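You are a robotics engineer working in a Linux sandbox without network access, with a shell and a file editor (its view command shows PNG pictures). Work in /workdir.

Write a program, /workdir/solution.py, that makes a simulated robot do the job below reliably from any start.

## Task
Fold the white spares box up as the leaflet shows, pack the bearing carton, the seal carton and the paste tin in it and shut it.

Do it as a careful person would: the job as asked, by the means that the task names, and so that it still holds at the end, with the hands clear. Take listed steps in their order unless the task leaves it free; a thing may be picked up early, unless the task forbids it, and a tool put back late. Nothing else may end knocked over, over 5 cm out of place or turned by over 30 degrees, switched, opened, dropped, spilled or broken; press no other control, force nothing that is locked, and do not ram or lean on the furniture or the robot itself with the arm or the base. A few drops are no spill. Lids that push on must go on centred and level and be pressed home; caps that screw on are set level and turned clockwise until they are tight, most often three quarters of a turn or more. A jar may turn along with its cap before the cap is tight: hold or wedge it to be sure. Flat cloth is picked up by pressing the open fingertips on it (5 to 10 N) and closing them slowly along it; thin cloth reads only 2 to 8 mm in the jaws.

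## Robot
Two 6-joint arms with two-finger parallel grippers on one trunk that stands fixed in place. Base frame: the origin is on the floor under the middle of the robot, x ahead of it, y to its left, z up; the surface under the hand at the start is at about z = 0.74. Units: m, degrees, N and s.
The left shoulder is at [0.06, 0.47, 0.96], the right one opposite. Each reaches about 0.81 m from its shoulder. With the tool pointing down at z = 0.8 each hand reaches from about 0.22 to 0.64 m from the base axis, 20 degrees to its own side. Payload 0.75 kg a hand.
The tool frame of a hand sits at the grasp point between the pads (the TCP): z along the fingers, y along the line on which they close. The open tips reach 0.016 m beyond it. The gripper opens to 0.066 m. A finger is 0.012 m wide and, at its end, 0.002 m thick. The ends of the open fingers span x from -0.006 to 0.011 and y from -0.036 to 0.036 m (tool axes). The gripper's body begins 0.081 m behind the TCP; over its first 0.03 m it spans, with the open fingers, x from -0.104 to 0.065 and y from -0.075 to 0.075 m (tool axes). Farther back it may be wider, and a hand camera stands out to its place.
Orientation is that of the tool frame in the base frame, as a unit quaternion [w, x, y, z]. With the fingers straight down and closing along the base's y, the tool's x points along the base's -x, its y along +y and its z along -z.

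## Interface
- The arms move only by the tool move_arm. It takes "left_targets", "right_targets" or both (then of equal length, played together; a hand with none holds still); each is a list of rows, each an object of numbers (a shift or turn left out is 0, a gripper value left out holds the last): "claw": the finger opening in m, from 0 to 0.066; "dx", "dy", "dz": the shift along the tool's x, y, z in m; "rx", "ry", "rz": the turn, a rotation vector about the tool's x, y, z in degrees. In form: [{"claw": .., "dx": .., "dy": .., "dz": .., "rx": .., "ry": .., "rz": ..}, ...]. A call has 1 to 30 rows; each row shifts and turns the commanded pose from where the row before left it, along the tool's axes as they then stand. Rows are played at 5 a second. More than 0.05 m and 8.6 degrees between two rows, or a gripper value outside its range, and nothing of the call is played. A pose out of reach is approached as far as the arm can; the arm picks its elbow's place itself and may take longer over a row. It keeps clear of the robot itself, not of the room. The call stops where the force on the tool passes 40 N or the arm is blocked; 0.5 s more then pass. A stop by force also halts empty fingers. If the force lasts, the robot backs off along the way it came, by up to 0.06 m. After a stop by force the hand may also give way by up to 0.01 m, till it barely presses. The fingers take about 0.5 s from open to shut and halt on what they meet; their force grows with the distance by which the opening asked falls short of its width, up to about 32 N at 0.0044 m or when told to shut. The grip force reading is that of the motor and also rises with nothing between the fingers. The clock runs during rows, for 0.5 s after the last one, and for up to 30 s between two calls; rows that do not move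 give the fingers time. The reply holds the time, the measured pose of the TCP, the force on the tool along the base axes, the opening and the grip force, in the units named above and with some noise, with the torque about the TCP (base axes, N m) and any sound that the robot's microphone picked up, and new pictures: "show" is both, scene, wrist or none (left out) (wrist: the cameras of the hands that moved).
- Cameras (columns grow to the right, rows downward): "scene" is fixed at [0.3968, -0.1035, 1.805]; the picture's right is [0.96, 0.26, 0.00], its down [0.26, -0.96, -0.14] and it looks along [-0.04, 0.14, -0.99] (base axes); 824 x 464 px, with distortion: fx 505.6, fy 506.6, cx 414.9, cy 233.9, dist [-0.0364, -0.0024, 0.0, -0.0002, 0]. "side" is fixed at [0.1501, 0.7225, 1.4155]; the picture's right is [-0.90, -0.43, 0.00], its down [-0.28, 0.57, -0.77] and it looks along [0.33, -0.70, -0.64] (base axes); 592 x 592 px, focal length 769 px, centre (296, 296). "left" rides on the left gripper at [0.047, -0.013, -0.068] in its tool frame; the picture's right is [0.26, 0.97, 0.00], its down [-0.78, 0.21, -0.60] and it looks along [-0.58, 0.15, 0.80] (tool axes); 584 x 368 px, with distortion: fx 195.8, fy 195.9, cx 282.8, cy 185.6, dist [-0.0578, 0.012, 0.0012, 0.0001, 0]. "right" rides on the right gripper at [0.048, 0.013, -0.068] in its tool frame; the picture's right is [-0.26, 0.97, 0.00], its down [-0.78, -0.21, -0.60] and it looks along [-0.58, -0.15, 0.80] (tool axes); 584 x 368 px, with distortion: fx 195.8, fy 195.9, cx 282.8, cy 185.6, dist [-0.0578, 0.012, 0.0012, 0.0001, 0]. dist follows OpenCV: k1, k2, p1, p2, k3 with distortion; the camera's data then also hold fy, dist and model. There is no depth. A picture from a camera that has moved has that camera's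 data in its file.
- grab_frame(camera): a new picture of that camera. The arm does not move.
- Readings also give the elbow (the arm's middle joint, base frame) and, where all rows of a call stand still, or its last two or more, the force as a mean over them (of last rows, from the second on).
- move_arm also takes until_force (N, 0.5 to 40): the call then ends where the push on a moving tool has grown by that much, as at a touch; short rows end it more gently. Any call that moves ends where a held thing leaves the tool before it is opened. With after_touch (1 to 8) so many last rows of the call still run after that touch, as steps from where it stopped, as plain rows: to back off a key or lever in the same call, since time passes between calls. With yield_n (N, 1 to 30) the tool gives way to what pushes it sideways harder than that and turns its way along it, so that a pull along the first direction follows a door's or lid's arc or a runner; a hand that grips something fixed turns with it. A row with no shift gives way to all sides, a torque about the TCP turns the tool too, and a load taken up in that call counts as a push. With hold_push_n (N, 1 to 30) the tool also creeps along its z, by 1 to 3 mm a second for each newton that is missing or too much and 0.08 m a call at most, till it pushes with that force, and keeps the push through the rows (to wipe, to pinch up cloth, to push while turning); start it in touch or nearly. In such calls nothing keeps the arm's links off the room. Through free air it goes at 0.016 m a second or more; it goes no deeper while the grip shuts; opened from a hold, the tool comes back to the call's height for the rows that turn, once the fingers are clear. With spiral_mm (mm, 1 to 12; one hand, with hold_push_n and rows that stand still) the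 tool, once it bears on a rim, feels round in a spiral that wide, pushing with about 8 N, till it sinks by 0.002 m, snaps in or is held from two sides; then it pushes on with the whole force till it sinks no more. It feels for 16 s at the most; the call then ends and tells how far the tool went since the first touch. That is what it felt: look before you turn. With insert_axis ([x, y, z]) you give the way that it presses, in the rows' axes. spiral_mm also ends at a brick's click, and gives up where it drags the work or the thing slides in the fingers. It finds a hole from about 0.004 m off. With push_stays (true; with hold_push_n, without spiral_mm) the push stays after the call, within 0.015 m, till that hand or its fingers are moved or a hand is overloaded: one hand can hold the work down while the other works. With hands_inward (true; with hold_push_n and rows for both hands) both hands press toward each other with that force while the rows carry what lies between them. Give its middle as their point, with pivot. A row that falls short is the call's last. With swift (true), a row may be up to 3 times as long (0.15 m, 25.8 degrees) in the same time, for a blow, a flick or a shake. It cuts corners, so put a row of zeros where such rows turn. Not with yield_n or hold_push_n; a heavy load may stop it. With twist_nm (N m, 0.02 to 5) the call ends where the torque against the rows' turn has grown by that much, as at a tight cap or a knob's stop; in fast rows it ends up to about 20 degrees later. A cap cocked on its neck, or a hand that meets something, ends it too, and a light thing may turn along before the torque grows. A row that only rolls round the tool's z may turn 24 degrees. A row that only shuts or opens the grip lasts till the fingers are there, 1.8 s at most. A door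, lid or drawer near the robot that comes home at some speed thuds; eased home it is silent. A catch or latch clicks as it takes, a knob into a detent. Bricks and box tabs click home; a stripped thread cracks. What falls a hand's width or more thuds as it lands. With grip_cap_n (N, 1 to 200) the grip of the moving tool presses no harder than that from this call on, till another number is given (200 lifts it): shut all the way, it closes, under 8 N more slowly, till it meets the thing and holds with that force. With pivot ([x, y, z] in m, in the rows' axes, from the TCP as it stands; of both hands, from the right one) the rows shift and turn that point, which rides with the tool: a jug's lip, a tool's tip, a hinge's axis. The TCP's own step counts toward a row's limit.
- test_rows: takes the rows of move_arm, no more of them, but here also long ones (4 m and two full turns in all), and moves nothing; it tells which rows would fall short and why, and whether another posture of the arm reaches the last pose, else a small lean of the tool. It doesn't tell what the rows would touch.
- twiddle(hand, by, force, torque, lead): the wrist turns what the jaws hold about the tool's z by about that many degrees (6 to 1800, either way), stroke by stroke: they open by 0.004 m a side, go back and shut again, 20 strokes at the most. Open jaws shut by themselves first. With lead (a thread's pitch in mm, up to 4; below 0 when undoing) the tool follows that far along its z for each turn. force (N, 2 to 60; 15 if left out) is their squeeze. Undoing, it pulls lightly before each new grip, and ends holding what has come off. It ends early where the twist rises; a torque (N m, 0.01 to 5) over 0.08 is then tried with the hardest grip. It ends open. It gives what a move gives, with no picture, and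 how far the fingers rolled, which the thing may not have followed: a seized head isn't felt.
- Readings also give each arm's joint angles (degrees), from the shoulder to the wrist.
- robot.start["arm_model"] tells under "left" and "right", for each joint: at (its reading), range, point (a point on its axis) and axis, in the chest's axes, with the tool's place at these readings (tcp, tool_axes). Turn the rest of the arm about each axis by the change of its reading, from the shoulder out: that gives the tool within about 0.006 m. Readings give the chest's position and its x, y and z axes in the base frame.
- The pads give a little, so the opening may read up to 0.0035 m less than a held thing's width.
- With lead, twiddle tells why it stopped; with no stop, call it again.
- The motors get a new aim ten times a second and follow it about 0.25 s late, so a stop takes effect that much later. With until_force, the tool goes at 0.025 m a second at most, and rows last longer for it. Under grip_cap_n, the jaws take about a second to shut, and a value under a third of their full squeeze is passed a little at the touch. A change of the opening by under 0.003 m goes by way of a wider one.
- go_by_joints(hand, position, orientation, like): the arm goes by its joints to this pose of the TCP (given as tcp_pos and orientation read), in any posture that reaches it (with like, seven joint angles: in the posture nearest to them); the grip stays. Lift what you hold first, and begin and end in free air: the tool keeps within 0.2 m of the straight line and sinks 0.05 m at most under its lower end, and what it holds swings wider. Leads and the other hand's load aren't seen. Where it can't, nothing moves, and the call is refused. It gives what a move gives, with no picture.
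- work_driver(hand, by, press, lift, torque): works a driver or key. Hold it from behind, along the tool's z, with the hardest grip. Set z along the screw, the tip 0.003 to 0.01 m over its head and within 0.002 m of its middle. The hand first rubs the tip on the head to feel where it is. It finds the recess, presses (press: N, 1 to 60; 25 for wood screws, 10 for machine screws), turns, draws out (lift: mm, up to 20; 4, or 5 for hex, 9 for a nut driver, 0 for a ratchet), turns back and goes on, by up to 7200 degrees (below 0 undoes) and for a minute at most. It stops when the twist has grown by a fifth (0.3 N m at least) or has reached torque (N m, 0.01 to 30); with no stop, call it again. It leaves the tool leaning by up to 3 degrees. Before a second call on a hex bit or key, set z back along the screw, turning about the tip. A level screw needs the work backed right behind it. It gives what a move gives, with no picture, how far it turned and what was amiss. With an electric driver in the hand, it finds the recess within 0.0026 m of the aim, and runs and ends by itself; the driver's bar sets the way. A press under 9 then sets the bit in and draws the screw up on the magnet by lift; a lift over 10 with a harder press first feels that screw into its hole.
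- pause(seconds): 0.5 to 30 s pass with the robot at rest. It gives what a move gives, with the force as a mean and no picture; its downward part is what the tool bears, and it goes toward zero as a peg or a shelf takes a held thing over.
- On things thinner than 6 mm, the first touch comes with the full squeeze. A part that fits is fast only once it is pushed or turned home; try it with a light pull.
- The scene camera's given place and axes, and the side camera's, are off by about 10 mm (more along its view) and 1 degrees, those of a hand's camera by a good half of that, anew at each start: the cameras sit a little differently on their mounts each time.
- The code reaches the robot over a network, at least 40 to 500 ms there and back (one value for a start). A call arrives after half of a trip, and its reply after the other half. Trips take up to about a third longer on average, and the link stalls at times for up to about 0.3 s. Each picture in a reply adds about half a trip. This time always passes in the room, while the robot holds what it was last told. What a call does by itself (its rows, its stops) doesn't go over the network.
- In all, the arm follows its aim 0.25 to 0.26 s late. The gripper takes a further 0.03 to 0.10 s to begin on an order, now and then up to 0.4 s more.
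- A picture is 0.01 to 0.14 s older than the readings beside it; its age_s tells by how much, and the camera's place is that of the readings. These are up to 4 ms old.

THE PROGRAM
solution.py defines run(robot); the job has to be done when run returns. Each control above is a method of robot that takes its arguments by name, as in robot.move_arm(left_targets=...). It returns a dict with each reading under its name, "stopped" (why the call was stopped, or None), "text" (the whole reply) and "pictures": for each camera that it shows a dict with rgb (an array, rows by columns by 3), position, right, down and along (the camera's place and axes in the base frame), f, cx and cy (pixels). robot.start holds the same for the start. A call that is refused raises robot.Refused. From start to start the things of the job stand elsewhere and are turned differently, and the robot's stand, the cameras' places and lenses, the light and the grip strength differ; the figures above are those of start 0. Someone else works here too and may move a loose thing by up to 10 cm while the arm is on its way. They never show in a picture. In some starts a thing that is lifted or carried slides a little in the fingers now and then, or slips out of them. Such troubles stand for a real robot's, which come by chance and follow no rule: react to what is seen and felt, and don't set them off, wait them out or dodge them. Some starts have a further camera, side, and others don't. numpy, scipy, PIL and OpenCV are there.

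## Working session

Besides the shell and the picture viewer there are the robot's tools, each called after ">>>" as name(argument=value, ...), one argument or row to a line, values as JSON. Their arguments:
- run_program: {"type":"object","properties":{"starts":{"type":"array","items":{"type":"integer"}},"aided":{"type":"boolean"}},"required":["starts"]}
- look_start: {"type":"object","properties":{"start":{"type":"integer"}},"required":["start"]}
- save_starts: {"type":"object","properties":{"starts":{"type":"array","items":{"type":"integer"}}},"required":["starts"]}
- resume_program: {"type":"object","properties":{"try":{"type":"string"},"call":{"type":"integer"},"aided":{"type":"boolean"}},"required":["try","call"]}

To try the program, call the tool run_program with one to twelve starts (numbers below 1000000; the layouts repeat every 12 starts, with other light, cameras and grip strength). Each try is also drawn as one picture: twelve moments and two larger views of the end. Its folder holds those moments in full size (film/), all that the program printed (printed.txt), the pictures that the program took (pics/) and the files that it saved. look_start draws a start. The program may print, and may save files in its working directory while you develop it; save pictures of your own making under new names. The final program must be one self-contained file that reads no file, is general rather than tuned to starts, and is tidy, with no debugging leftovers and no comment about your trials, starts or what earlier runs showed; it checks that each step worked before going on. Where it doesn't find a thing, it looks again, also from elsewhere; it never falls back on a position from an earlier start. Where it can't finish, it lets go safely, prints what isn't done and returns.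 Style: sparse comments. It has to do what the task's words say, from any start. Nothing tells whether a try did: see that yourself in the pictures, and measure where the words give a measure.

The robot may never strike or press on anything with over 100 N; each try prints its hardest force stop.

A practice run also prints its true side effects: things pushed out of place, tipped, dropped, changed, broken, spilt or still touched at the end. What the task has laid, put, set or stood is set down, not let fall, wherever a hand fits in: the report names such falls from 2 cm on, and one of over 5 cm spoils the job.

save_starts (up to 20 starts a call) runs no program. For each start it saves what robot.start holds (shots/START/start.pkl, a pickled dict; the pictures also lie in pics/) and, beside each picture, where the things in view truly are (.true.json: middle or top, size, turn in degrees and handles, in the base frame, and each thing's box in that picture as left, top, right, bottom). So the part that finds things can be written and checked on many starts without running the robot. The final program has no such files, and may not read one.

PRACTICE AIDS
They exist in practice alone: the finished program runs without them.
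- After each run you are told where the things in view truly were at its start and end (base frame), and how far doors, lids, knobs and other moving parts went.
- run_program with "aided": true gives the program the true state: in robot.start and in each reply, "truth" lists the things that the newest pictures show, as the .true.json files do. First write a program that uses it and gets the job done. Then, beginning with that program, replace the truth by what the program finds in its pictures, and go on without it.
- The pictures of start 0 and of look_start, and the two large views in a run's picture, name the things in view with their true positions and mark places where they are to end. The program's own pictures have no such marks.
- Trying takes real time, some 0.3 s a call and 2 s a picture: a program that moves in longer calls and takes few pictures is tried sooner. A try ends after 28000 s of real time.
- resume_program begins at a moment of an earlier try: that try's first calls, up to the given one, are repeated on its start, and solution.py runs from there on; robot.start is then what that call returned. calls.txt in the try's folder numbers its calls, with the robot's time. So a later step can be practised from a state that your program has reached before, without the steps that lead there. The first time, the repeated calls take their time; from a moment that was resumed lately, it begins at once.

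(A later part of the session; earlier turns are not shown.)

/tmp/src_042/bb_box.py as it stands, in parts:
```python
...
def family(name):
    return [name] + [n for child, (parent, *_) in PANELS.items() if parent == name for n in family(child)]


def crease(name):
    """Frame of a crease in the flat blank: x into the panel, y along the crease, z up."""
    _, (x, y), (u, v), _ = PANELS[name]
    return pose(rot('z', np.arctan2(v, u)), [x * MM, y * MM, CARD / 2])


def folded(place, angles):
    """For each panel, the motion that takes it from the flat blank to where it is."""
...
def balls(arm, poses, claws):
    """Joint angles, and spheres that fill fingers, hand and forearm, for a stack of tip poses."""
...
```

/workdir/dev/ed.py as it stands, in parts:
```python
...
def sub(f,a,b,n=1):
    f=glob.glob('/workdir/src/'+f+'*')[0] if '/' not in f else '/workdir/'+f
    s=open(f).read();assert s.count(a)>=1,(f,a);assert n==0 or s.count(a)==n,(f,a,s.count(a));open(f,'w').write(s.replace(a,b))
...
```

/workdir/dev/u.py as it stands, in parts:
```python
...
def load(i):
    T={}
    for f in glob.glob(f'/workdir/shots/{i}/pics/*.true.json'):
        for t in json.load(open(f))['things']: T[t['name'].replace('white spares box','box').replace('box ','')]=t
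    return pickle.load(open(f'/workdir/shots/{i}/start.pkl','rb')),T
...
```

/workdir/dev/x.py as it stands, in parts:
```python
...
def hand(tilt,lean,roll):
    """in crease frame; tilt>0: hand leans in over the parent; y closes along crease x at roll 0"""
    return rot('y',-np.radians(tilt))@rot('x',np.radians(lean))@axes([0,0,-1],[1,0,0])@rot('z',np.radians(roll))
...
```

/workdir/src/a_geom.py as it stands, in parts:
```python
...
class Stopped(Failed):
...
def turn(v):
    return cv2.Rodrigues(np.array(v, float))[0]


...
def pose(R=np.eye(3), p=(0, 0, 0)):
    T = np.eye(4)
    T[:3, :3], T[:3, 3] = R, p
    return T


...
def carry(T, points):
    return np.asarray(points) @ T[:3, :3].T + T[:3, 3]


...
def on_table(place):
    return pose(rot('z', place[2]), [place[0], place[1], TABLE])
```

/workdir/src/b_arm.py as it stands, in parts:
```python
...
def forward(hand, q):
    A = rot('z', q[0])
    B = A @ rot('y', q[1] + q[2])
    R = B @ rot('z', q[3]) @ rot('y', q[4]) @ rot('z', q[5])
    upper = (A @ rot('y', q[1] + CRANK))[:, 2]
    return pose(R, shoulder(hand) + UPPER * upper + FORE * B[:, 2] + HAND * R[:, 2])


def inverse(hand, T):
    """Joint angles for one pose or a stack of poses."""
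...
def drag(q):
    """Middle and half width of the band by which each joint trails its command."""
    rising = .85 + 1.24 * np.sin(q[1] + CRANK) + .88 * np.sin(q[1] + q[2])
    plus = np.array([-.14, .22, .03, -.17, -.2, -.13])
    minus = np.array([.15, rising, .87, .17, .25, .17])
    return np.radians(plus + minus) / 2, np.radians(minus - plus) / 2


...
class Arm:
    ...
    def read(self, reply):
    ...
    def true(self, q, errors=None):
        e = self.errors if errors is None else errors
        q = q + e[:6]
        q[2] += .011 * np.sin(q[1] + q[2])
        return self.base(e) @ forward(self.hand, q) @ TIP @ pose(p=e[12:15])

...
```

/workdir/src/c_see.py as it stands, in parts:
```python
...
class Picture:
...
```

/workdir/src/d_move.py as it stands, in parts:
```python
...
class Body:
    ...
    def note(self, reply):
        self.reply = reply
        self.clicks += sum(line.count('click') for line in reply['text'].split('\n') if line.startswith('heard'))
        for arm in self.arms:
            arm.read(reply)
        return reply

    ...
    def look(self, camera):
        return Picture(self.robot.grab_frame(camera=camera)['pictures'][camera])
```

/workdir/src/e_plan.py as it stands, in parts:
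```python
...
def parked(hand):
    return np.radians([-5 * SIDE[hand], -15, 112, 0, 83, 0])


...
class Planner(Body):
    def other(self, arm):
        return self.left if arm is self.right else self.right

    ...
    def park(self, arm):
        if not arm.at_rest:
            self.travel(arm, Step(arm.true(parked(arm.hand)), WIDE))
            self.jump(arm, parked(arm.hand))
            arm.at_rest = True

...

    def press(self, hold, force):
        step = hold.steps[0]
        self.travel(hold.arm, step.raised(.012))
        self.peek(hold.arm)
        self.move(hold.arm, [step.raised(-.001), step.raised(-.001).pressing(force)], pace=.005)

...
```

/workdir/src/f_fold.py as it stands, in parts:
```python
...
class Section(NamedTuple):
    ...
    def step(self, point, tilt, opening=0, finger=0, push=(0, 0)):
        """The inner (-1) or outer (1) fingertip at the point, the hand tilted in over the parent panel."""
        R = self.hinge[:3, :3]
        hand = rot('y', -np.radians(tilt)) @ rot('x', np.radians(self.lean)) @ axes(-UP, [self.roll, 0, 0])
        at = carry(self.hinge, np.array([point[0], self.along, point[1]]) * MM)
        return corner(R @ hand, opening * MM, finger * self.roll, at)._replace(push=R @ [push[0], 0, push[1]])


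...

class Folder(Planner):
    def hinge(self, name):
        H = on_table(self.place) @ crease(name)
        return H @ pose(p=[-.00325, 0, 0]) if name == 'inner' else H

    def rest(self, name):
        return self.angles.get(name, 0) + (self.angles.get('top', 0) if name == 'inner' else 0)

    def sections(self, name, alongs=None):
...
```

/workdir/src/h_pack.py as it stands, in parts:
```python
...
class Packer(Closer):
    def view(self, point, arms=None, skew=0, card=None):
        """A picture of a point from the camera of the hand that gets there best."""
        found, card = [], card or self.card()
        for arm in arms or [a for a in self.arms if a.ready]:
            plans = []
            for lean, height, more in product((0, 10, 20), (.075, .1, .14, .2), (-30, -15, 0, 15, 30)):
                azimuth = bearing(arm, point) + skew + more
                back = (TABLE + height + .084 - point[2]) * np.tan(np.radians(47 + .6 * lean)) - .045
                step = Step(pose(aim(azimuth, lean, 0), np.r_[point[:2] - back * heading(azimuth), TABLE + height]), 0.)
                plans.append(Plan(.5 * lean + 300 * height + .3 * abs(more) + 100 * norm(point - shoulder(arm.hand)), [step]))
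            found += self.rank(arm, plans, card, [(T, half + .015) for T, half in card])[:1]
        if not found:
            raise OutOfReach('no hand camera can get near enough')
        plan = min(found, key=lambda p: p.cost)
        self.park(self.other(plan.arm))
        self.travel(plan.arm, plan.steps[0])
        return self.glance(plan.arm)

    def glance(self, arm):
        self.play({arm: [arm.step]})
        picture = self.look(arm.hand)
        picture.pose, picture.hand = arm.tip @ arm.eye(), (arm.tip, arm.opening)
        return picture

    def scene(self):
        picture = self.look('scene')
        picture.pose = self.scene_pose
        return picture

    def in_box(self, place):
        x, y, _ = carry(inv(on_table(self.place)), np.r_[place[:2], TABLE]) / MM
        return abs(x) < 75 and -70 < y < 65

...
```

```bash
cd /workdir && cat dev/h.py dev/dry.py dev/ed.py dev/u.py dev/mont.py dev/m dev/l solution.py; cat dev/sc.py
```

```text
"""dev harness: loads src, counts calls, checkpoints"""
import glob,pickle,os,time
for _f in sorted(glob.glob('/workdir/src/*.py')): exec(compile(open(_f).read(),_f,'exec'))
np.set_printoptions(precision=1,suppress=True,linewidth=170)
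class Spy:
    def __init__(s,r): s.r=r;s.start=r.start;s.Refused=r.Refused;s.n=0;s.truth={};s.t=0;s.fresh=set()
    def __getattr__(s,k):
        f=getattr(s.r,k)
        def g(**a):
            s.n+=1;r=f(**a);s.t=r.get('t',s.t)
            if r.get('truth'): s.fresh=set()
            for t in r.get('truth') or []:
                n=t['name'].replace('white spares box','box').replace('box ','');s.truth[n]=t;s.fresh.add(n)
            for l in r['text'].split('\n'):
                if not l.startswith(('t:','left_','right_','chest','taken','stops so')) and 'allow a turn' not in l: print('   [%d] %s'%(s.n,l[:200]))
            s.bad=s.__dict__.get('bad',0)+('out of reach' in r['text'])
            assert s.bad<4
            return r
        return g
def save(job,name):
    d={k:v for k,v in job.__dict__.items() if k not in('robot','reply')}
    pickle.dump((d,job.robot.n,job.robot.truth),open(name+'.ck','wb'));print('CHECKPOINT',name,'call',job.robot.n,'t',job.robot.t)
def restore(robot,path):
    job=Job(Spy(robot));d,n,tr=pickle.load(open('/workdir/runs/'+path+'.ck','rb'));job.__dict__.update(d);job.robot.n=n;job.robot.truth=tr;job.note(robot.start)
    for a in job.arms: a.__dict__.setdefault('step',Step(a.__dict__.get('goal'),a.claw))
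    job.__dict__.setdefault('angles',{})
    if 'off' not in job.__dict__: job.off=on_table(job.place)@inv(on_table(raw_place(job)))
    p=job.place.copy();job.anchor();job.off=pose(p=np.r_[(job.place-p)[:2],0])@job.off
    for h in job.arms: job.jump(h,parked(h.hand))
    job.locate()
    return job
SHORT={'right side':'Sn','left side':'Sf','right front ear':'Efn','left front ear':'Eff','right back ear':'Ebn','left back ear':'Ebf','front wall':'F','wall top':'T','inner wall':'I','back wall':'B','lid':'L','right lid wing':'Wn','left lid wing':'Wf','lid flap':'K'}
def tell(job,tag='',arm=None):
    T=job.robot.truth;b=T.get('box');s=''
    if b: s='box %d,%d,%d %d t%s '%(*np.round(np.array(b['centre'])*1e3-[0,0,740]),b['yaw']%360-180,b['tilt'])+' '.join('%s%s=%.1f'%(v,'' if k in job.robot.fresh else '?',T[k]['now']) for k,v in SHORT.items() if k in T and abs(T[k]['now'])>1.5)
    if arm:
        Bi=inv(on_table(job.place));s+=' | tip %s err %s op %.1f g %.0f F %s'%(carry(Bi,arm.tip[:3,3])*1e3,Bi[:3,:3]@(arm.tip-arm.step.pose)[:3,3]*1e3,arm.opening*1e3,job.reply[arm.hand+'_gripper_force'],arm.force.round())
    print(job.robot.n,tag,s)
import sys
if os.path.basename(os.path.dirname(os.getcwd()))=='runs': sys.stdout=open('log.txt','w',buffering=1)
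def flap_pose(j,arm,hinge,out,sgn):
    """returns f(u,z,tilt,claw,which): finger A (inner) tip at u,z ; tilt>0 leans hand inward"""
    B=on_table(j.place);o=np.array([*out,0.]);H=np.array([*hinge,0.])*MM
    def f(u,z,tilt,claw,which=-1,along=0,lean=0):
        t=np.radians(tilt);y=o*np.cos(t)+np.array([0,0,np.sin(t)]);zz=o*np.sin(t)-np.array([0,0,np.cos(t)])
        a=np.cross([0,0,1],o);l=np.radians(lean);zz=zz*np.cos(l)+a*np.sin(l)
        p=H+o*u*MM+[0,0,z*MM]-which*y*claw*MM/2+a*along*MM
        return (B@pose(axes(zz,y*sgn),p),claw*MM)
    return f
_note=Body.note
def note(self,reply):
    r=_note(self,reply)
    if os.path.basename(os.path.dirname(os.getcwd()))=='runs':
        with open('joints.txt','a') as f:
            for a in self.arms:
                if a.command is not None: print(getattr(self.robot,'n',0),SIDE[a.hand],*inverse(a.hand,a.command),*a.q,*a.force,*reply[a.hand+'_moment'],*a.way,file=f)
    return r
Body.note=note

NAMES={'right side':'side-','left side':'side+','right front ear':'front ear-','left front ear':'front ear+','right back ear':'back ear-','left back ear':'back ear+','front wall':'front','wall top':'top','inner wall':'inner','back wall':'back','lid':'lid','right lid wing':'wing-','left lid wing':'wing+','lid flap':'tuck'}
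def raw_place(job):
    T=job.robot.truth;b=T['box'];x0=np.r_[b['centre'][:2],np.radians(b['yaw']%360-180)]
    ks=[k for k in('right side','left side','front wall','back wall') if k in job.robot.fresh or not job.robot.fresh]
    P=np.array([crease(NAMES[k])[:3,3] for k in ks]+[[0,0,0]]);Q=np.array([T[k]['pivot'] for k in ks]+[b['centre']])
    return least_squares(lambda x:np.r_[(carry(on_table(x),P)-Q)[:,:2].ravel(),(x[2]-x0[2])*.06],x0).x
def cheat(job):
    B=job.off@on_table(raw_place(job));job.place=np.r_[B[:2,3],np.arctan2(B[1,0],B[0,0])]
    job.angles={v:job.robot.truth[k]['now'] for k,v in NAMES.items() if k in job.robot.truth}
def _trace(j,name,arm,*more,full=False):
    T=j.robot.truth;A={v:T[k]['now'] for k,v in NAMES.items() if k in T}
    if more: print('\n%d'%j.robot.n,name,arm.hand,*[np.round(np.array(m,float)).astype(int) for m in more],end=': ');return
    e=on_table(j.place)[:3,:3].T@(arm.tip-arm.step.pose)[:3,3]*1e3
    if full: j.look('side');print();tell(j,'',arm);return
    print('%.0f o%.0f e%d,%d,%d F%.0f |'%(A.get(name,0)+(A.get('top',0) if name=='inner' else 0),arm.opening*1e3,*e.round(),norm(arm.force)),end=' ')
def _locate(j):
    p=j.place.copy();j.look('scene');cheat(j);print('-> shift',(j.place-p)*[1e3,1e3,57],end=' ');tell(j)
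Job.trace=_trace;Job.peek=lambda j,arm:j.look(arm.hand);Job.locate=_locate
Job.furniture=[(pose(p=[.77,-.15,.85]),np.array([.1,.25,.15]))]
"""dry run of solution.py on a kinematic stub"""
import sys,runpy,json,glob
sys.path.insert(0,'/workdir/dev')
from h import *
from u import load
class Fake:
    Refused=RuntimeError
    def __init__(s,i):
        s.s,_=load(i);s.truth=[t for f in glob.glob(f'/workdir/shots/{i}/pics/*.true.json') for t in json.load(open(f))['things']]
        s.T={h:forward(h,parked(h)) for h in SIDE};s.q={h:parked(h) for h in SIDE};s.c={h:WIDE for h in SIDE};s.t=0;s.start=s.reply()
    def reply(s):
        r=dict(t=s.t,text='t:',stopped=None,truth=s.truth,pictures=s.s['pictures'])
        for h in SIDE:
            q=s.q[h];d=np.degrees(q);d[[0,3,5]]*=-SIDE[h]
            r.update({h+'_orientation':[1,0,0,0],h+'_joint angles':np.insert(d,2,0),h+'_tcp_pos':forward(h,q)[:3,3],h+'_opening':s.c[h],h+'_contact_force':[0,0,0],h+'_moment':[0,0,0],h+'_gripper_force':0})
        return r
    def follow(s,h):
        c=inverse(h,s.T[h]);m,w=drag(c);s.q[h]=np.clip(s.q[h],c+m-w,c+m+w)
    def move_arm(s,**k):
        for h in SIDE:
            for w in k.get(h+'_targets',[]):
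                s.T[h]=s.T[h]@pose(turn(np.radians([w.get(a,0) for a in('rx','ry','rz')])),[w.get(a,0) for a in('dx','dy','dz')]);s.c[h]=w.get('claw',s.c[h]);s.t+=.2;s.follow(h)
        return s.reply()
    def go_by_joints(s,hand,position,orientation,like):
        s.T[hand]=pose(Rotation.from_quat(np.roll(orientation,-1)).as_matrix(),position);s.follow(hand);return s.reply()
    def grab_frame(s,camera): return s.reply()
    def pause(s,seconds): return s.reply()
def fake(fn,f):
    old=getattr(Job,fn)
    def g(j,*a): old(j,*a);f(j,*a)
    setattr(Job,fn,g)
Job.locate=lambda j:None
fake('pinch',lambda j,n:j.angles.update({n:{0:5,5:30,30:70}.get(j.angles.get(n,0),70)}))
fake('stroke',lambda j,n,g:j.angles.update({n:88,**{e:-40 for e in family(n)[1:]}}))
fake('fold_ear',lambda j,n:j.angles.update({n:82}))
fake('roll_front',lambda j:j.angles.update(front=90,top=90,inner=90))
fake('raise_back',lambda j:j.angles.update(back=45,lid=33));fake('lift_lid',lambda j:j.angles.update(lid=15))
fake('slide',lambda j,n,p:setattr(j,'place',p))
import io,contextlib
b=io.StringIO()
try:
    with contextlib.redirect_stdout(b): runpy.run_path('/workdir/solution.py')['run'](Fake(int(sys.argv[1]) if len(sys.argv)>1 else 4))
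finally: print('\n'.join(b.getvalue().split('\n')[-int(os.environ.get('N',4)):]))
import glob
def sub(f,a,b,n=1):
    f=glob.glob('/workdir/src/'+f+'*')[0] if '/' not in f else '/workdir/'+f
    s=open(f).read();assert s.count(a)>=1,(f,a);assert n==0 or s.count(a)==n,(f,a,s.count(a));open(f,'w').write(s.replace(a,b))
def cut(f,a,b,new):
    f=glob.glob('/workdir/src/'+f+'*')[0] if '/' not in f else '/workdir/'+f
    s=open(f).read();i=s.index(a);k=s.index(b,i+1) if b else len(s);open(f,'w').write(s[:i]+new+s[k:])
import json,pickle,glob,numpy as np,cv2
def load(i):
    T={}
    for f in glob.glob(f'/workdir/shots/{i}/pics/*.true.json'):
        for t in json.load(open(f))['things']: T[t['name'].replace('white spares box','box').replace('box ','')]=t
    return pickle.load(open(f'/workdir/shots/{i}/start.pkl','rb')),T
def proj(p,P):
    R=np.array([p['right'],p['down'],p['along']]); c=(P-p['position'])@R.T
    x=c[...,0]/c[...,2];y=c[...,1]/c[...,2]
    k1,k2,p1,p2,k3=p.get('dist',[0]*5);r=x*x+y*y;g=1+r*(k1+r*(k2+r*k3))
    return np.stack([p['f']*(x*g+2*p1*x*y+p2*(r+2*x*x))+p['cx'],p.get('fy',p['f'])*(y*g+p1*(r+2*y*y)+2*p2*x*y)+p['cy']],-1)
"""mont.py run cam1,cam2 cols width [first last]"""
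import sys,glob,cv2,numpy as np,os
d=sorted(glob.glob('/workdir/runs/*'))[-1] if sys.argv[1]=='-' else glob.glob('/workdir/runs/*'+sys.argv[1])[0]
cams=sys.argv[2].split(',');cols=int(sys.argv[3]);W=int(sys.argv[4])
fs=[f for f in sorted(glob.glob(d+'/pics/*.png'),key=lambda f:int(os.path.basename(f).split('_')[0])) if f[:-4].split('_')[-1] in cams]
if len(sys.argv)>5: fs=eval('fs[%s]'%sys.argv[5]) if ':' in sys.argv[5] else [fs[int(k)] for k in sys.argv[5].split(',')]
ims=[]
for f in fs:
    im=cv2.imread(f)
    if os.environ.get('CROP') and f[:-4].split('_')[-1] in('side','scene'):
        a,b,c,e=map(int,os.environ['CROP'].split(','));im=im[b:e,a:c]
    im=cv2.resize(im,(W,W*im.shape[0]//im.shape[1]),interpolation=cv2.INTER_CUBIC if W>im.shape[1] else cv2.INTER_AREA)
    cv2.putText(im,os.path.basename(f)[:-4],(3,14),0,.5,(0,0,255),1);ims.append(im)
H=max(i.shape[0] for i in ims);ims=[np.pad(i,((0,H-i.shape[0]),(0,0),(0,0))) for i in ims]
while len(ims)%cols: ims.append(ims[0]*0)
cv2.imwrite('/workdir/my/a.png',np.vstack([np.hstack(ims[k:k+cols]) for k in range(0,len(ims),cols)]));print(len(fs))
#!/bin/bash
/workdir/dev/l ${1:-1} | grep . | sed -E 's/ (Ef.|S.|F|T|I)\??=[0-9.]+//g; s/\.[0-9]//g; s/ +/ /g; s/; the commanded pose is now the measured one//' | cut -c1-260
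#!/bin/bash
# last n logs
for d in $(ls -dt /workdir/runs/* | sort | tail -${1:-1}); do echo "== $d"; sed "s/tip \[[^]]*\]//" $d/log.txt; done; date
import sys; sys.path.insert(0,'/workdir/dev')
from h import *
def run(robot):
    j=restore(robot,'040_start4/raised')
    j.shut()
    save(j,'shut')
import sys;sys.path.insert(0,'/workdir/dev')
from h import *
from u import load
ims=[]
for i in eval(sys.argv[1]):
    s,t=load(i);p=Picture(s['pictures']['scene']);place,_=find_blank(p);place,_=fit_blank(p,place,(8,6,4,4));b=t['box'];off=place[:2]-b['centre'][:2]
    tb=Tabletop(p,place);o='%d '%i
    for it in spares():
        e,x=it.sight(p,tb,place,.6);T=t.get(it.name)
        o+=' | %.2f'%e+('(%d,%d,%d)'%(*((x[:2]-off-T['centre'][:2])*1e3).round(),0 if it.is_round else (np.degrees(x[2])-T['yaw']+90)%180-90) if T else '')
        if e>.6: it.place=x;tb.forget(it)
    print(o,end='\n' if i%2 else '   ')
    v=p.from_above(XS,YS,TABLE).astype(np.uint8)[...,::-1].copy()
    v[tb.bare,0]//=3;v[abs(tb.depth)<.005]=(255,0,0);v[tb.clutter,2]=255
    for T,hf in tb.boards: cv2.line(v,*[tuple(map(int,cells(carry(T,[-hf[0],m*hf[1],-.16])))) for m in(1,-1)],(0,255,0),2)
    ims.append(v[25:400,15:250].transpose(1,0,2)[::-1,::-1])
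cv2.imwrite('/workdir/my/a.png',np.vstack([np.hstack(ims[k:k+4]) for k in(0,4,8)]))
```

View /workdir/start0/pics/000_scene.png

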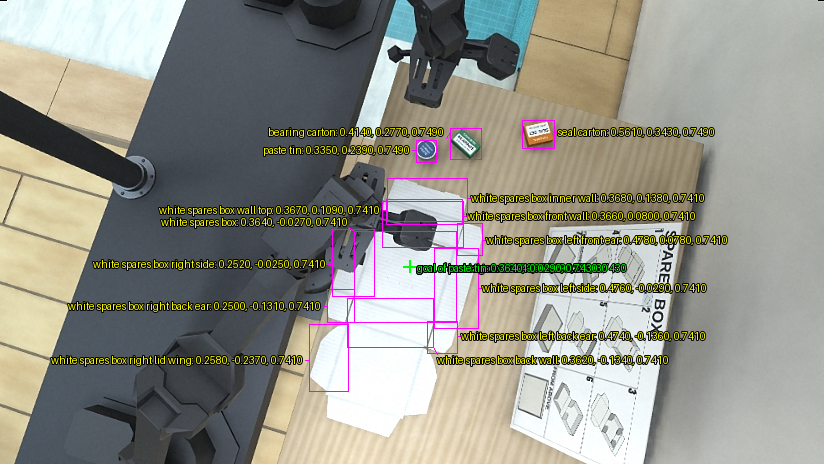

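```bash
cd /workdir && cat dev/../runs/042_start4/log.txt | cut -c1-220 | head -30; python3 -c "
import json
t=json.load(open('shots/4/pics/000_scene.true.json'))
for x in t['things']: print(json.dumps(x)[:330])
" ; nproc; free -g | head -2; df -h /workdir | tail -1
```

```text
-> shift [ 0.3 -0.2  0.3] 720  box 417,-4,1 0 t0 Sn?=90.2 Sf?=91.3 Efn?=89.6 Eff?=89.6 Ebn?=95.1 Ebf?=94.4 F?=89.5 T?=84.8 I?=94.3 B?=29.3 L=31.9 Wn=97.0 Wf=91.8 K=74.4

720 lid right [-1] [0 0 1]: 
732  box 418,-4,7 -1 t4 Sn=90.2 Sf=91.3 Efn?=89.6 Eff?=89.6 Ebn=95.0 Ebf=94.4 F=90.5 T=84.7 I=94.4 B=90.6 L=33.7 Wn?=97.0 Wf=91.8 K=74.3 | tip [ 28.8 -93.5  35.2] err [ 0.3  2.1 -2. ] op 61.2 g 0 F [-5. -9.  3.]

744  box 392,-2,4 0 t1 Sn?=90.1 Sf=91.1 Efn?=89.6 Eff?=89.6 Ebn=96.7 Ebf=96.7 F=90.5 T=84.5 I=94.7 B=90.7 L=46.5 Wn=97.0 Wf=91.8 K=74.3 | tip [ -1.8 -60.7  64.8] err [-1.8  3.2  0.4] op 62.1 g 1 F [-5. -8.  2.]

748  box 393,-4,1 0 t0 Sn?=90.1 Sf=91.1 Efn?=89.6 Eff?=89.6 Ebn=95.2 Ebf=94.6 F=89.5 T=84.2 I=94.9 B=90.4 L=67.8 Wn=97.0 Wf=91.8 K=74.3 | tip [  0.6 -60.1  56.4] err [ 0.6 -0.7  0.5] op 61.9 g 0 F [-2. -2.  5.]

750  box 393,-4,1 0 t0 Sn?=90.1 Sf=91.1 Efn?=89.6 Eff?=89.6 Ebn=95.2 Ebf=94.6 F=89.5 T=84.2 I=94.9 B=90.5 L=68.5 Wn=97.0 Wf=91.8 K=76.4 | tip [ 0.6 86.3 72.3] err [ 0.6  0.8 -1.1] op 0.0 g 17 F [-8.  7.  4.]

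756  box 392,-5,1 0 t0 Sn?=90.1 Sf=91.1 Efn?=89.6 Eff?=89.6 Ebn=95.2 Ebf=94.5 F=89.5 T=84.2 I=94.9 B=88.9 L=72.2 Wn=97.0 Wf=91.8 K=105.6 | tip [-0.9 64.6 58.9] err [-0.9 -3.9  0.5] op 0.0 g 16 F [-8.  8.  2.]

760  box 392,-2,1 0 t0 Sn?=90.1 Sf=91.1 Efn?=89.6 Eff?=89.6 Ebn=95.1 Ebf=94.5 F=89.5 T=84.2 I=94.9 B=89.2 L=76.7 Wn=97.0 Wf=91.8 K=114.2 | tip [  1.1 -54.6  54.2] err [1.1 1.9 2. ] op 61.6 g 0 F [-5. -8.  4.]

764  box 393,-1,1 0 t0 Sn?=90.1 Sf=91.1 Efn?=89.6 Eff?=89.6 Ebn=95.1 Ebf=94.7 F=89.5 T=84.2 I=94.9 B=90.7 L=78.5 Wn=96.9 Wf=91.8 K=118.1 | tip [  1.8 -51.9  53.9] err [1.8 2.5 4.8] op 60.7 g 0 F [ -5. -13.  17.]

766  box 387,0,1 0 t0 Sn?=90.1 Sf=91.1 Efn?=89.6 Eff?=89.6 Ebn=95.1 Ebf=94.7 F=89.5 T=84.2 I=94.9 B=90.6 L=91.9 Wn=96.9 Wf=91.8 K=88.5 | tip [  0.8 101.1  80.8] err [ 0.8 -0.4 -0.6] op 0.0 g 17 F [ 9. -7. -6.]

768  box 387,0,1 0 t0 Sn?=90.1 Sf=91.1 Efn?=89.6 Eff?=89.6 Ebn=95.1 Ebf=94.7 F=89.5 T=84.2 I=94.9 B=90.7 L=91.8 Wn=96.9 Wf=91.8 K=88.5 | tip [ -4.6 -50.7  42.9] err [-4.6  2.1 -4.1] op 61.4 g 0 F [ -9. -12.  15.]

776  box 387,0,1 0 t0 Sn?=90.0 Sf?=91.1 Efn?=89.6 Eff?=89.6 Ebn?=93.3 Ebf?=93.9 F?=89.5 T=84.2 I?=94.9 B?=88.0 L?=92.8 Wn?=96.9 Wf?=91.8 K?=87.0 | tip [ -82.8 -444.1  272.3] err [ 0.  -1.2  1. ] op 65.5 g 0 F [-1. -1. -2
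CHECKPOINT shut call 776 t 1587.6
{"name": "white spares box", "centre": [0.407, -0.038, 0.741], "size": [0.173, 0.163, 0.003], "yaw": -168.0, "tilt": 0, "foot_top_z": [0.74, 0.743], "box": [440, 256, 518, 337]}
{"name": "bearing carton", "centre": [0.426, 0.224, 0.749], "size": [0.058, 0.034, 0.019], "yaw": -112.0, "tilt": 0, "foot_top_z": [0.74, 0.759], "box": [374, 210, 399, 240]}
{"name": "white spares box inside", "top": [0.408, -0.04, 0.743], "size": [0.146, 0.126], "yaw": -168.0}
{"name": "seal carton", "centre": [0.584, 0.336, 0.749], "size": [0.056, 0.046, 0.018], "yaw": 152.0, "tilt": 0, "foot_top_z": [0.74, 0.758], "box": [383, 138, 411, 163]}
{"name": "paste tin", "centre": [0.33, 0.27, 0.749], "size": [0.044, 0.044, 0.019], "yaw": -89.0, "tilt": 0, "foot_top_z": [0.74, 0.759], "box": [333, 231, 352, 252]}
{"name": "white spares box right side", "centre": [0.297, -0.061, 0.741], "moves": "turns", "axis": [-0.2, 0.98, 0.0], "pivot": [0.323, -0.056, 0.741], "now": 0.0, "shut_open": [90.0, 0.0], "box": [412, 324, 439, 359]}
{"name": "white spares box right front ear", "centre": [0.276, 0.044, 0.741], "handles": [[0.275, 0.068, 0.741]], "moves": "turns", "axis": [0.98, 0.2, 0.0], "pivot": [0.281, 0.016, 0.741], "now": -0.0, "shut_open": [90.0, 0.0], "box": [385, 311, 417, 341]}
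{"name": "white spares box front wall", "centre": [0.385, 0.067, 0.741], "moves": "turns", "axis": [0.98, 0.2, 0.0], "pivot": [0.391, 0.042, 0.741], "now": -0.0, "shut_open": [90.0, 0.0], "box": [395, 245, 454, 323]}
{"name": "white spares box right back ear", "centre": [0.319, -0.165, 0.741], "handles": [[0.328, -0.186, 0.741]], "moves": "turns", "axis": [-0.98, -0.2, 0.0], "pivot": [0.313, -0.137, 0.741], "now": 0.0, "shut_open": [90.0, 0.0], "box": [492, 369, 505, 382]}
{"name": "white spares box wall top", "centre": [0.379, 0.095, 0.741], "moves": "turns", "axis": [0.98, 0.2, 0.0], "pivot": [0.38, 0.092, 0.741], "now": -0.0, "shut_open": [90.0, 0.0], "box": [395, 246, 434, 310]}
{"name": "white spares box inner wall", "centre": [0.374, 0.123, 0.741], "handles": [[0.37, 0.14, 0.741]], "moves": "turns", "axis": [0.98, 0.2, 0.0], "pivot": [0.379, 0.099, 0.741], "now": -0.0, "shut_open": [90.0, 0.0], "box": [376, 236, 431, 309]}
{"name": "white spares box back wall", "centre": [0.429, -0.143, 0.741], "moves": "turns", "axis": [-0.98, -0.2, 0.0], "pivot": [0.424, -0.118, 0.741], "now": -0.0, "shut_open": [90.0, 0.0], "box": [489, 292, 539, 374]}
{"name": "white spares box left side", "centre": [0.517, -0.015, 0.741], "moves": "turns", "axis": [0.2, -0.98, 0.0], "pivot": [0.492, -0.02, 0.741], "now": 0.0, "shut_open": [90.0, 0.0], "box": [456, 239, 528, 292]}
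{"name": "white spares box left front ear", "centre": [0.495, 0.09, 0.741], "handles": [[0.48, 0.11, 0.741]], "moves": "turns", "axis": [0.98, 0.2, 0.0], "pivot": [0.502, 0.062, 0.741], "now": -0.0, "shut_open": [90.0, 0.0], "box": [433, 230, 465, 256]}
{"name": "white spares box right lid wing", "centre": [0.351, -0.267, 0.741], "handles": [[0.339, -0.281, 0.741]], "moves": "turns", "axis": [-0.2, 0.98, 0.0], "pivot": [0.37, -0.26, 0.741], "now": 0.0, "shut_open": [90.0, 0.0], "box": [507, 373, 567, 423]}
{"name": "white spares box left back ear", "centre": [0.539, -0.119, 0.741], "handles": [[0.533, -0.143, 0.741]], "moves": "turns", "axis": [-0.98, -0.2, 0.0], "pivot": [0.534, -0.091, 0.741], "now": 0.0, "shut_open": [90.0, 0.0], "box": [518, 273, 548, 303]}
2
               total        used        free      shared  buff/cache   available
Mem:               3           0           3           0           0           3
/dev/vda        252G  2.2G   79G   3% /
```

```bash
cd /workdir && cat > dev/h.py <<'EOF'
"""dev harness: loads src, counts calls, checkpoints, records pictures with truth"""
import glob,pickle,os,time,sys,traceback
os.environ.setdefault('OMP_NUM_THREADS','1');os.environ.setdefault('OPENBLAS_NUM_THREADS','1')
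for _f in sorted(glob.glob(os.environ.get('SRC','/workdir/src')+'/*.py')): exec(compile(open(_f).read(),_f,'exec'))
cv2.setNumThreads(1)
np.set_printoptions(precision=1,suppress=True,linewidth=170)
LIVE=os.path.basename(os.path.dirname(os.getcwd()))=='runs'
if LIVE: OUT=sys.stdout;sys.stdout=open('log.txt','w',buffering=1)
OPT=dict(cheat=True,full=False,until=9)
class Spy:
    def __init__(s,r): s.r=r;s.start=r.start;s.Refused=r.Refused;s.n=0;s.truth={};s.t=0;s.fresh=set();s.bad=0
    def __getattr__(s,k):
        f=getattr(s.r,k)
        def g(**a):
            s.n+=1;r=f(**a);s.t=r.get('t',s.t)
            if r.get('truth'): s.fresh=set()
            for t in r.get('truth') or []:
                n=t['name'].replace('white spares box','box').replace('box ','');s.truth[n]=t;s.fresh.add(n)
            for l in r['text'].split('\n'):
                if not l.startswith(('t:','left_','right_','chest','taken','stops so')) and 'allow a turn' not in l: print('\n   [%d] %s'%(s.n,l[:160].replace('; the commanded pose is now the measured one','')))
            s.bad+='out of reach' in r['text']
            assert s.bad<12
            return r
        return g
NAMES={'right side':'side-','left side':'side+','right front ear':'front ear-','left front ear':'front ear+','right back ear':'back ear-','left back ear':'back ear+','front wall':'front','wall top':'top','inner wall':'inner','back wall':'back','lid':'lid','right lid wing':'wing-','left lid wing':'wing+','lid flap':'tuck'}
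SHORT=dict(zip(NAMES.values(),'Sn Sf Efn Eff Ebn Ebf F T I B L Wn Wf K'.split()))
def raw_place(job):
    T=job.robot.truth;b=T['box'];x0=np.r_[b['centre'][:2],np.radians(b['yaw']%360-180)]
    ks=[k for k in('right side','left side','front wall','back wall') if k in job.robot.fresh]
    P=[crease(NAMES[k])[:3,3] for k in ks];Q=[T[k]['pivot'] for k in ks]
    if 'box' in job.robot.fresh or len(ks)<2: P.append([0,0,0]);Q.append(b['centre'])
    P,Q=np.array(P),np.array(Q)
    return least_squares(lambda x:np.r_[(carry(on_table(x),P)-Q)[:,:2].ravel(),(x[2]-x0[2])*.06],x0).x
def true_state(job):
    if 'box' not in job.robot.truth or 'off' not in job.__dict__: return None,None
    B=job.off@on_table(raw_place(job))
    return np.r_[B[:2,3],np.arctan2(B[1,0],B[0,0])],{v:job.robot.truth[k]['now'] for k,v in NAMES.items() if k in job.robot.truth}
def angles_text(A,was={},by=1.5): return ' '.join('%s%.0f'%(v,A[k]) for k,v in SHORT.items() if k in A and abs(A[k]-was.get(k,0))>by)
def ints(m): return ','.join('%d'%v for v in np.round(np.ravel(np.array(m,float))))
def _trace(j,name,arm,*more,full=False):
    if arm is None:
        text,score,*place=more;s=''
        if place:
            s=ints(place[0]*[1e3,1e3,57.3]);t=j.robot.truth.get(text)
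            if t and 'off' in j.__dict__: s+=' err '+ints(np.r_[(place[0][:2]-carry(j.off,t['centre'])[:2])*1e3,0 if 'tin' in text else (np.degrees(place[0][2])-t['yaw']+90)%180-90])
        print(('\n%d '%j.robot.n if name!='cal' else '')+'%s %.2f %s;'%(text,score,s),end=' ');return
    if more: print('\n%d'%j.robot.n,name,arm.hand[0].upper(),*[ints(m) for m in more],end=': ');j.seen=dict(j.angles);return
    e=on_table(j.place)[:3,:3].T@(arm.tip-arm.step.pose)[:3,3]*1e3
    if full and OPT['full']: j.look('side' if 'side' in j.cameras else 'scene')
    place,A=true_state(j);s=''
    if A is not None:
        if full: s=angles_text(A,j.seen,2)+(' b'+ints((place-j.place)*[1e3,1e3,57.3]) if norm((place-j.place)*[1,1,.1])>.004 else '');j.seen=A
        elif name in A: s='%.0f'%(A[name]+(A.get('top',0) if name=='inner' else 0))
    print('%s o%.0f e%s F%.0f |'%(s,arm.opening*1e3,ints(e),norm(arm.force)),end=' ')
Job.trace=_trace
_pinit=Picture.__init__
def pinit(s,data): _pinit(s,data);s.data={k:v for k,v in data.items() if k!='rgb'}
Picture.__init__=pinit
def pack_picture(p): return dict(p.data,png=cv2.imencode('.png',p.rgb,[cv2.IMWRITE_PNG_COMPRESSION,1])[1],pose=p.pose,hand=p.__dict__.get('hand'),balls=p.__dict__.get('balls'))
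def unpack_picture(d):
    p=Picture(dict(d,rgb=cv2.imdecode(d['png'],1)));p.pose=d['pose'];p.hand=d['hand'];p.balls=d.get('balls');return p
def record(j,kind,pictures,parts):
    place,A=true_state(j)
    if LIVE:
        os.makedirs('rec',exist_ok=True)
        pickle.dump(dict(kind=kind,pictures=[pack_picture(p) for p in pictures],parts=parts,place=j.place,angles=dict(j.angles),true_place=place,true_angles=A,
            tilt=j.robot.truth.get('box',{}).get('tilt'),items=j.items,phase=j.phase),open('rec/%04d_%s.pk'%(j.robot.n,kind),'wb'))
    return place,A
_measure,_stayed,_locate,_anchor=Job.measure,Job.stayed,Job.locate,Job.anchor
def measure(j,pictures,parts):
    place,A=record(j,'loc',pictures,parts);p0,A0=j.place,dict(j.angles);t0=time.process_time()
    if OPT['cheat']: j.place,j.angles=place,A
    else: _measure(j,pictures,parts)
    print('=>',ints(j.place*[1e3,1e3,57.3]),angles_text(j.angles,A0),end=' ')
    if place is not None and not OPT['cheat']:
        d=(j.place-place)*[1e3,1e3,57.3];t=angles_text(A,j.angles,2.5)
        if np.abs(d).max()>2 or t: print('  !!TRUE',ints(d),t,end=' ')
    if j.robot.truth.get('box',{}).get('tilt'): print('TILT',j.robot.truth['box']['tilt'],end=' ')
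def stayed(j,picture):
    place,A=record(j,'peek',[picture],())
    true=place is None or norm((place-j.place)*[1,1,.15])<.005
    if OPT['cheat']: return true
    r=_stayed(j,picture)
    if r!=true and place is not None: print('!!PEEK',r,ints((place-j.place)*[1e3,1e3,57.3]),end=' ')
    return r
def locate(j,*a,**k): _locate(j,*a,**k);save(j)
def anchor(j):
    _anchor(j)
    if 'box' in j.robot.truth: j.look('scene');j.off=on_table(j.place)@inv(on_table(raw_place(j)))
Job.measure,Job.stayed,Job.locate,Job.anchor=measure,stayed,locate,anchor
def key(r): return '%.2f_%s'%(r['t'],'_'.join('%.4f'%v for v in list(r['left_tcp_pos'])+list(r['right_tcp_pos'])))
def save(j):
    if not LIVE: return
    os.makedirs('ck',exist_ok=True);f=os.path.abspath('ck/%04d.ck'%j.robot.n)
    pickle.dump(({k:v for k,v in j.__dict__.items() if k not in('robot','reply')},j.robot.n,j.robot.truth),open(f,'wb'))
    print(key(j.reply),f,file=open('/workdir/dev/index.txt','a'));print('(ck %d)'%j.robot.n,end=' ')
PHASES='survey fold_sides fold_ears fold_front fold_lid pack_all close'.split()
def begin(robot):
    j=Job(Spy(robot));j.phase=0;j.cameras=list(robot.start.get('pictures') or [])
    if robot.start['t']>1:
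        f=dict(l.split() for l in open('/workdir/dev/index.txt'))[key(robot.start)]
        d,j.robot.n,j.robot.truth=pickle.load(open(f,'rb'));j.__dict__.update(d);j.note(robot.start);print('resumed',f)
        j.robot.fresh=set(j.robot.truth)
    return j
def main(robot,**opt):
    OPT.update(opt);j=begin(robot);t0=time.time()
    try:
        for j.phase in range(j.phase,min(len(PHASES),OPT['until']+1)):
            print('\n## %s t=%d'%(PHASES[j.phase],j.robot.t),end=' ');getattr(j,PHASES[j.phase])()
            if j.phase==0: j.phase=1;j.look('scene');save(j)
        end='DONE'
    except (Failed,robot.Refused) as e: end='FAILED %s: %s'%(PHASES[j.phase],e);j.leave()
    except Exception as e: traceback.print_exc(file=sys.stdout);end='CRASH %r'%e
    A=true_state(j)[1]
    end+=' n=%d t=%d real=%d cpu=%d %s'%(j.robot.n,j.robot.t,time.time()-t0,time.process_time(),angles_text(A or j.angles))
    print('\n'+end)
    if LIVE: print(end,file=OUT)
    return j
EOF
cat > dev/dry.py <<'EOF'
"""dry run on a kinematic stub"""
import sys,json,glob
sys.path.insert(0,'/workdir/dev')
from h import *
import h
from u import load
class Fake:
    Refused=RuntimeError
    def __init__(s,i):
        s.s,s.things=load(i)
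        s.T={h:forward(h,parked(h)) for h in SIDE};s.q={h:parked(h) for h in SIDE};s.c={h:WIDE for h in SIDE};s.t=0;s.start=s.reply()
    def reply(s):
        r=dict(t=s.t,text='t:',stopped=None,pictures=s.s['pictures'])
        for h in SIDE:
            q=s.q[h];d=np.degrees(q);d[[0,3,5]]*=-SIDE[h]
            r.update({h+'_orientation':[1,0,0,0],h+'_joint angles':np.insert(d,2,0),h+'_tcp_pos':forward(h,q)[:3,3],h+'_opening':max(s.c[h],J[0].wanted.size[1] if J and J[0].wanted else 0),h+'_contact_force':[0,0,0],h+'_moment':[0,0,0],h+'_gripper_force':0})
        return r
    def follow(s,h):
        c=inverse(h,s.T[h]);m,w=drag(c);s.q[h]=np.clip(s.q[h],c+m-w,c+m+w)
        if np.any(c<LOW-.04) or np.any(c>HIGH+.04): print('LIMIT',h,np.degrees(c))
    def move_arm(s,**k):
        for h in SIDE:
            for w in k.get(h+'_targets',[]):
                s.T[h]=s.T[h]@pose(turn(np.radians([w.get(a,0) for a in('rx','ry','rz')])),[w.get(a,0) for a in('dx','dy','dz')]);s.c[h]=w.get('claw',s.c[h]);s.t+=.2;s.follow(h)
        s.t+=.8
        return s.reply()
    def go_by_joints(s,hand,position,orientation,like):
        s.T[hand]=pose(Rotation.from_quat(np.roll(orientation,-1)).as_matrix(),position);s.follow(hand);s.t+=1.5;return s.reply()
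    def grab_frame(s,camera): return s.reply()
    def pause(s,seconds): return s.reply()
J=[]
def fake(fn,f):
    old=getattr(Job,fn)
    def g(j,*a): old(j,*a);f(j,*a)
    setattr(Job,fn,g)
Job.measure=lambda j,p,parts:print('=>',ints(j.place*[1e3,1e3,57.3]),end=' ');Job.stayed=lambda j,p:True
_t=Job.trace;Job.trace=lambda j,n,a,*m,**k:_t(j,n,a,*m) if m else None
def cal(j,arm):
    J[:]=[j];arm.ready=True;p=Picture(j.robot.r.s['pictures'][arm.hand]);s=j.robot.r.s
    arm.mount=inv(pose(Rotation.from_quat(np.roll(s[arm.hand+'_orientation'],-1)).as_matrix(),s[arm.hand+'_tcp_pos'])@TIP)@p.given
Job.calibrate=cal
def spot(j,item,*a):
    if item.place is None:
        t=j.robot.r.things.get(item.name) or next(load(k)[1][item.name] for k in range(N%12,36,12) if item.name in load(k)[1]);item.place=np.r_[t['centre'][:2],np.radians(t['yaw'])]
    item.packed=j.in_box(item.place);return True
Job.spot=spot
fake('pinch',lambda j,n,*g:j.angles.update({n:{0:14,14:30,30:70}.get(j.angles.get(n,0),95)}))
fake('stroke',lambda j,n,g:j.angles.update({n:88,**{e:-20 for e in family(n)[1:]}}))
fake('fold_ear',lambda j,n:j.angles.update({n:93}))
fake('roll_front',lambda j:j.angles.update(front=90,top=90,inner=90))
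fake('shut',lambda j:j.angles.update(back=90,lid=90))
fake('slide',lambda j,p:setattr(j,'place',p))
N=int(sys.argv[1]) if len(sys.argv)>1 else 4
main(Fake(N))
EOF
cat > dev/l <<'EOF'
#!/bin/bash
# l [n] : last n logs ; l -r 043 : that run
if [ "$1" = -r ]; then ds=$(ls -d /workdir/runs/$2*); else ds=$(ls -d /workdir/runs/* | sort | tail -${1:-1}); fi
for d in $ds; do echo "== $d"; grep . $d/log.txt; done; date
EOF
cat > dev/m <<'EOF'
#!/bin/bash
# short form
/workdir/dev/l "$@" | sed -E 's/: [^=]*\| =>/ =>/; s/ +/ /g' | cut -c1-${W:-170}
EOF
cat > solution.py <<'EOF'
import sys; sys.path.insert(0,'/workdir/dev')
import h
def run(robot): h.main(robot,cheat=True)
EOF
PYTHONPATH=dev python3 - <<'EOF'
from ed import *
s=open('/workdir/src/h_pack.py').read()
i=s.index('    def view(');k=s.index('    def in_box')
views=s[i:k]
open('/workdir/src/h_pack.py','w').write(s[:i]+s[k:])
open('/workdir/src/ee_watch.py','w').write('''# ---------------------------------------------------------------- watching

class Watcher(Planner):
'''+views+'''    def locate(self, *parts):
        """Finds out where the box is now and how far these parts of it are folded."""
        pictures = []
        for name in parts[:1]:
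            middle = np.r_[np.mean(PANELS[name][3], 0) * MM, 0]
            try:
                pictures.append(self.view(carry(folded(self.place, self.angles)[name], middle)))
            except OutOfReach:
                pass
        for arm in self.arms:
            self.park(arm)
        self.measure([self.scene()] + pictures, parts)

    def measure(self, pictures, parts):
        pass

    def stayed(self, picture):
        return True

    def peek(self, arm):
        if not self.stayed(self.glance(arm)):
            raise Stopped('the box is not where it was')


''')
sub('f_','class Folder(Planner)','class Folder(Watcher)')
sub('ee_',"""        picture.pose, picture.hand = arm.tip @ arm.eye(), (arm.tip, arm.opening)
        return picture
""","""        picture.pose, picture.hand, picture.balls = arm.tip @ arm.eye(), (arm.tip, arm.opening), self.spheres(self.other(arm))
        return picture

    def spheres(self, *arms):
        return np.concatenate([np.c_[balls(arm, arm.tip, arm.opening)[1], RADII] for arm in arms])
""")
sub('ee_',"picture.pose = self.scene_pose\n","picture.pose, picture.balls = self.scene_pose, self.spheres(*self.arms)\n")
sub('e_p',"    def press(self","""    def leave(self):
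        for act in (self.back_off, lambda: self.park(self.left), lambda: self.park(self.right)):
            try:
                act()
            except (Failed, self.robot.Refused):
                continue

    def press(self""")
EOF
for i in 4 8 11; do python3 dev/dry.py $i 2>&1 | cut -c1-150; done
```

```text
## survey t=0 
3 blank 0.73 0.50 375,-28,12; 
## fold_sides t=3 
4 side+ L 60,-10,1 8 33,55,42: => 375,-28,12 
26 side+ L 60,-10,-1 0 -40,-60,8,-90,45: => 375,-28,12 
56 side- R 60,0,-1 8 33,55,42: => 375,-28,12 
76 side- R 60,0,-1 0 0,60,35,-60,0: => 375,-28,12 
## fold_ears t=212 
110 bearing carton L 426,224,-112 448,314,-112 0: => 375,-28,12 
132 slide L 0,0,-1 382,-25,0: => 382,-25,0 
144 front ear+ L -50,8,-1 169 -40,-110,8,-90,0: => 382,-25,0 
170 front ear- L 0,0,-1 169 40,-110,8,90,-135: => 382,-25,0 
196 back ear+ R 0,0,1 169 -40,110,8,0,45: => 382,-25,0 
222 back ear- R 0,0,1 169 40,110,8,-90,135: => 382,-25,0 
## fold_front t=508 
248 slide L 0,0,-1 415,-35,3: => 415,-35,3 
260 inner L 12,-10,-1 8 33,56,42: => 415,-35,3 
281 front L -25,0,1 15,-30,46,30,0: 
297 top R -70,40,-90 22 81: => 415,-35,3 
## fold_lid t=659 
322 wing+ R 10,-10,-1 8 33,47,43: => 415,-35,3 
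342 wing+ R 10,-10,-1 22 47,42,93: => 415,-35,3 
362 wing+ R 10,-10,-1 28 47,21,131: => 415,-35,3 
383 wing+ R 10,-10,-1 44 40,7,172: => 415,-35,3 
404 wing- R -10,0,-1 8 33,47,43: => 415,-35,3 
424 wing- R -10,0,-1 22 47,42,93: => 415,-35,3 
444 wing- R -10,0,1 28 40,24,124: => 415,-35,3 
465 wing- R -10,0,-1 44 26,9,172: => 415,-35,3 
486 tuck R 0,0,-1 8 33,47,43: => 415,-35,3 
506 tuck R 0,0,-1 22 47,43,92: => 415,-35,3 
526 tuck R 0,0,-1 28 47,26,124: => 415,-35,3 
## pack_all t=1079 
550 TROUBLE the paste tin is not packed (no arm can take the paste tin there) 0.00 ; => 415,-35,3 
554 slide L 0,0,-1 415,-20,1: => 415,-20,1 
570 TROUBLE the paste tin is not packed (no arm can take the paste tin there) 0.00 ; => 415,-20,1 
578 TROUBLE the paste tin is not packed (no arm can take the paste tin there) 0.00 ; => 415,-20,1 
586 TROUBLE the paste tin is not packed (no arm can take the paste tin there) 0.00 ; => 415,-20,1 
594 TROUBLE the paste tin is not packed (no arm can take the paste tin there) 0.00 ; => 415,-20,1 
602 TROUBLE the paste tin is not packed (no arm can take the paste tin there) 0.00 ; => 415,-20,1 
FAILED pack_all: the paste tin is not packed (no arm can take the paste tin there) n=606 t=1169 real=27 cpu=28 Sn88 Sf88 Efn93 Eff93 Ebn93 Ebf93 F90 T

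## survey t=0 
3 blank 0.71 0.44 389,-272,-34; 
## fold_sides t=3 
8 TROUBLE the bearing carton is in the way (no arm can take the bearing carton there) 0.00 ; => 389,-272,-34 
16 TROUBLE the bearing carton is in the way (no arm can take the bearing carton there) 0.00 ; => 389,-272,-34 
24 TROUBLE the bearing carton is in the way (no arm can take the bearing carton there) 0.00 ; => 389,-272,-34 
32 TROUBLE the bearing carton is in the way (no arm can take the bearing carton there) 0.00 ; => 389,-272,-34 
FAILED fold_sides: the bearing carton is in the way (no arm can take the bearing carton there) n=36 t=59 real=2 cpu=2 

## survey t=0 
3 blank 0.40 0.47 397,-246,-44; 
## fold_sides t=3 
8 bearing carton R 502,26,-152 256,-582,-62 32: => 397,-246,-44 
35 seal carton R 371,-51,-148 272,-662,152 8: => 397,-246,-44 
61 side- R 0,0,1 8 33,55,42: => 397,-246,-44 
81 side- R 0,0,1 15 47,50,78: => 397,-246,-44 
101 side- R 0,0,1 21 47,16,131: => 397,-246,-44 
122 slide R 0,0,1 430,-95,-12: => 430,-95,-12 
134 side+ R -60,0,-1 8 33,55,42: => 430,-95,-12 
154 side+ R -30,0,1 0 0,60,35,-30,-45: => 430,-95,-12 
184 side- L -60,20,1 0 0,-60,8,0,90: => 430,-95,-12 
## fold_ears t=407 
214 TROUBLE an ear is not in (no arm can get at the front ear+) 0.00 ; => 430,-95,-12 
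222 slide R 0,0,1 392,-75,-9: => 392,-75,-9 
234 front ear+ L -50,12,-1 100 -40,-45,8,60,-90: => 392,-75,-9 
261 slide R 0,0,1 432,-85,-12: => 432,-85,-12 
273 front ear- L -50,4,-1 169 40,-110,8,30,45: => 432,-85,-12 
299 back ear+ R 0,0,1 169 40,110,22,-30,45: => 432,-85,-12 
325 back ear- R 0,0,1 169 40,110,22,-30,-90: => 432,-85,-12 
## fold_front t=705 
351 inner L 12,-20,-1 8 26,57,34: => 432,-85,-12 
372 front L -25,-20,1 30,-20,35,90,135: 
388 TROUBLE the front wall is not locked (no hand can press on the front wall) 0.00 ; => 432,-85,-12 
402 slide R 0,0,1 435,-65,-9: => 435,-65,-9 
414 front L -25,-20,1 30,-20,35,90,-45: 
431 TROUBLE the front wall is not locked (no hand can press on the front wall) 0.00 ; => 435,-65,-9 
446 slide R 0,0,1 425,-55,0: => 425,-55,0 
458 front L -25,-10,1 15,-30,46,30,0: 
474 top R -70,45,-90 25 81: => 425,-55,0 
## fold_lid t=1014 
499 slide R 0,0,1 420,-95,-13: => 420,-95,-13 
511 wing+ R 10,-10,-1 8 33,47,43: => 420,-95,-13 
531 wing+ R 10,-10,-1 22 47,42,93: => 420,-95,-13 
551 wing+ R 10,-10,-1 28 47,21,131: => 420,-95,-13 
572 wing+ R 10,-10,-1 44 40,7,172: => 420,-95,-13 
597 paste tin R 639,-154,106 288,-486,376 40: => 420,-95,-13 
619 slide R 0,0,1 465,-70,-7: => 465,-70,-7 
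631 wing- R -10,0,-1 8 33,47,43: => 465,-70,-7 
651 wing- R -10,0,-1 22 47,42,93: => 465,-70,-7 
671 wing- R -10,0,1 28 40,24,124: => 465,-70,-7 
692 wing- R -10,0,-1 44 26,9,172: => 465,-70,-7 
713 slide R 0,0,-1 475,-60,-14: => 475,-60,-14 
725 tuck R 0,0,-1 8 33,47,43: => 475,-60,-14 
745 tuck R 0,0,1 22 47,43,92: => 475,-60,-14 
765 tuck R 0,0,-1 28 47,26,124: => 475,-60,-14 
## pack_all t=1554 
788 paste tin R 288,-486,376 466,-95,66 8: => 475,-60,-14 
817 seal carton R 272,-662,152 450,-34,76 8: => 475,-60,-14 
846 bearing carton R 256,-582,-62 516,-48,256 24: => 475,-60,-14 
## close t=1731 
871 lid R -1,30,1: => 475,-60,-14 
899 lid R 0,0,-1: => 475,-60,-14 
927 lid R -1 0,0,1: => 475,-60,-14 
DONE n=979 t=1961 real=33 cpu=33 Sn88 Sf88 Efn93 Eff93 Ebn93 Ebf93 F90 T90 I90 B90 L90 Wn95 Wf95 K70
```

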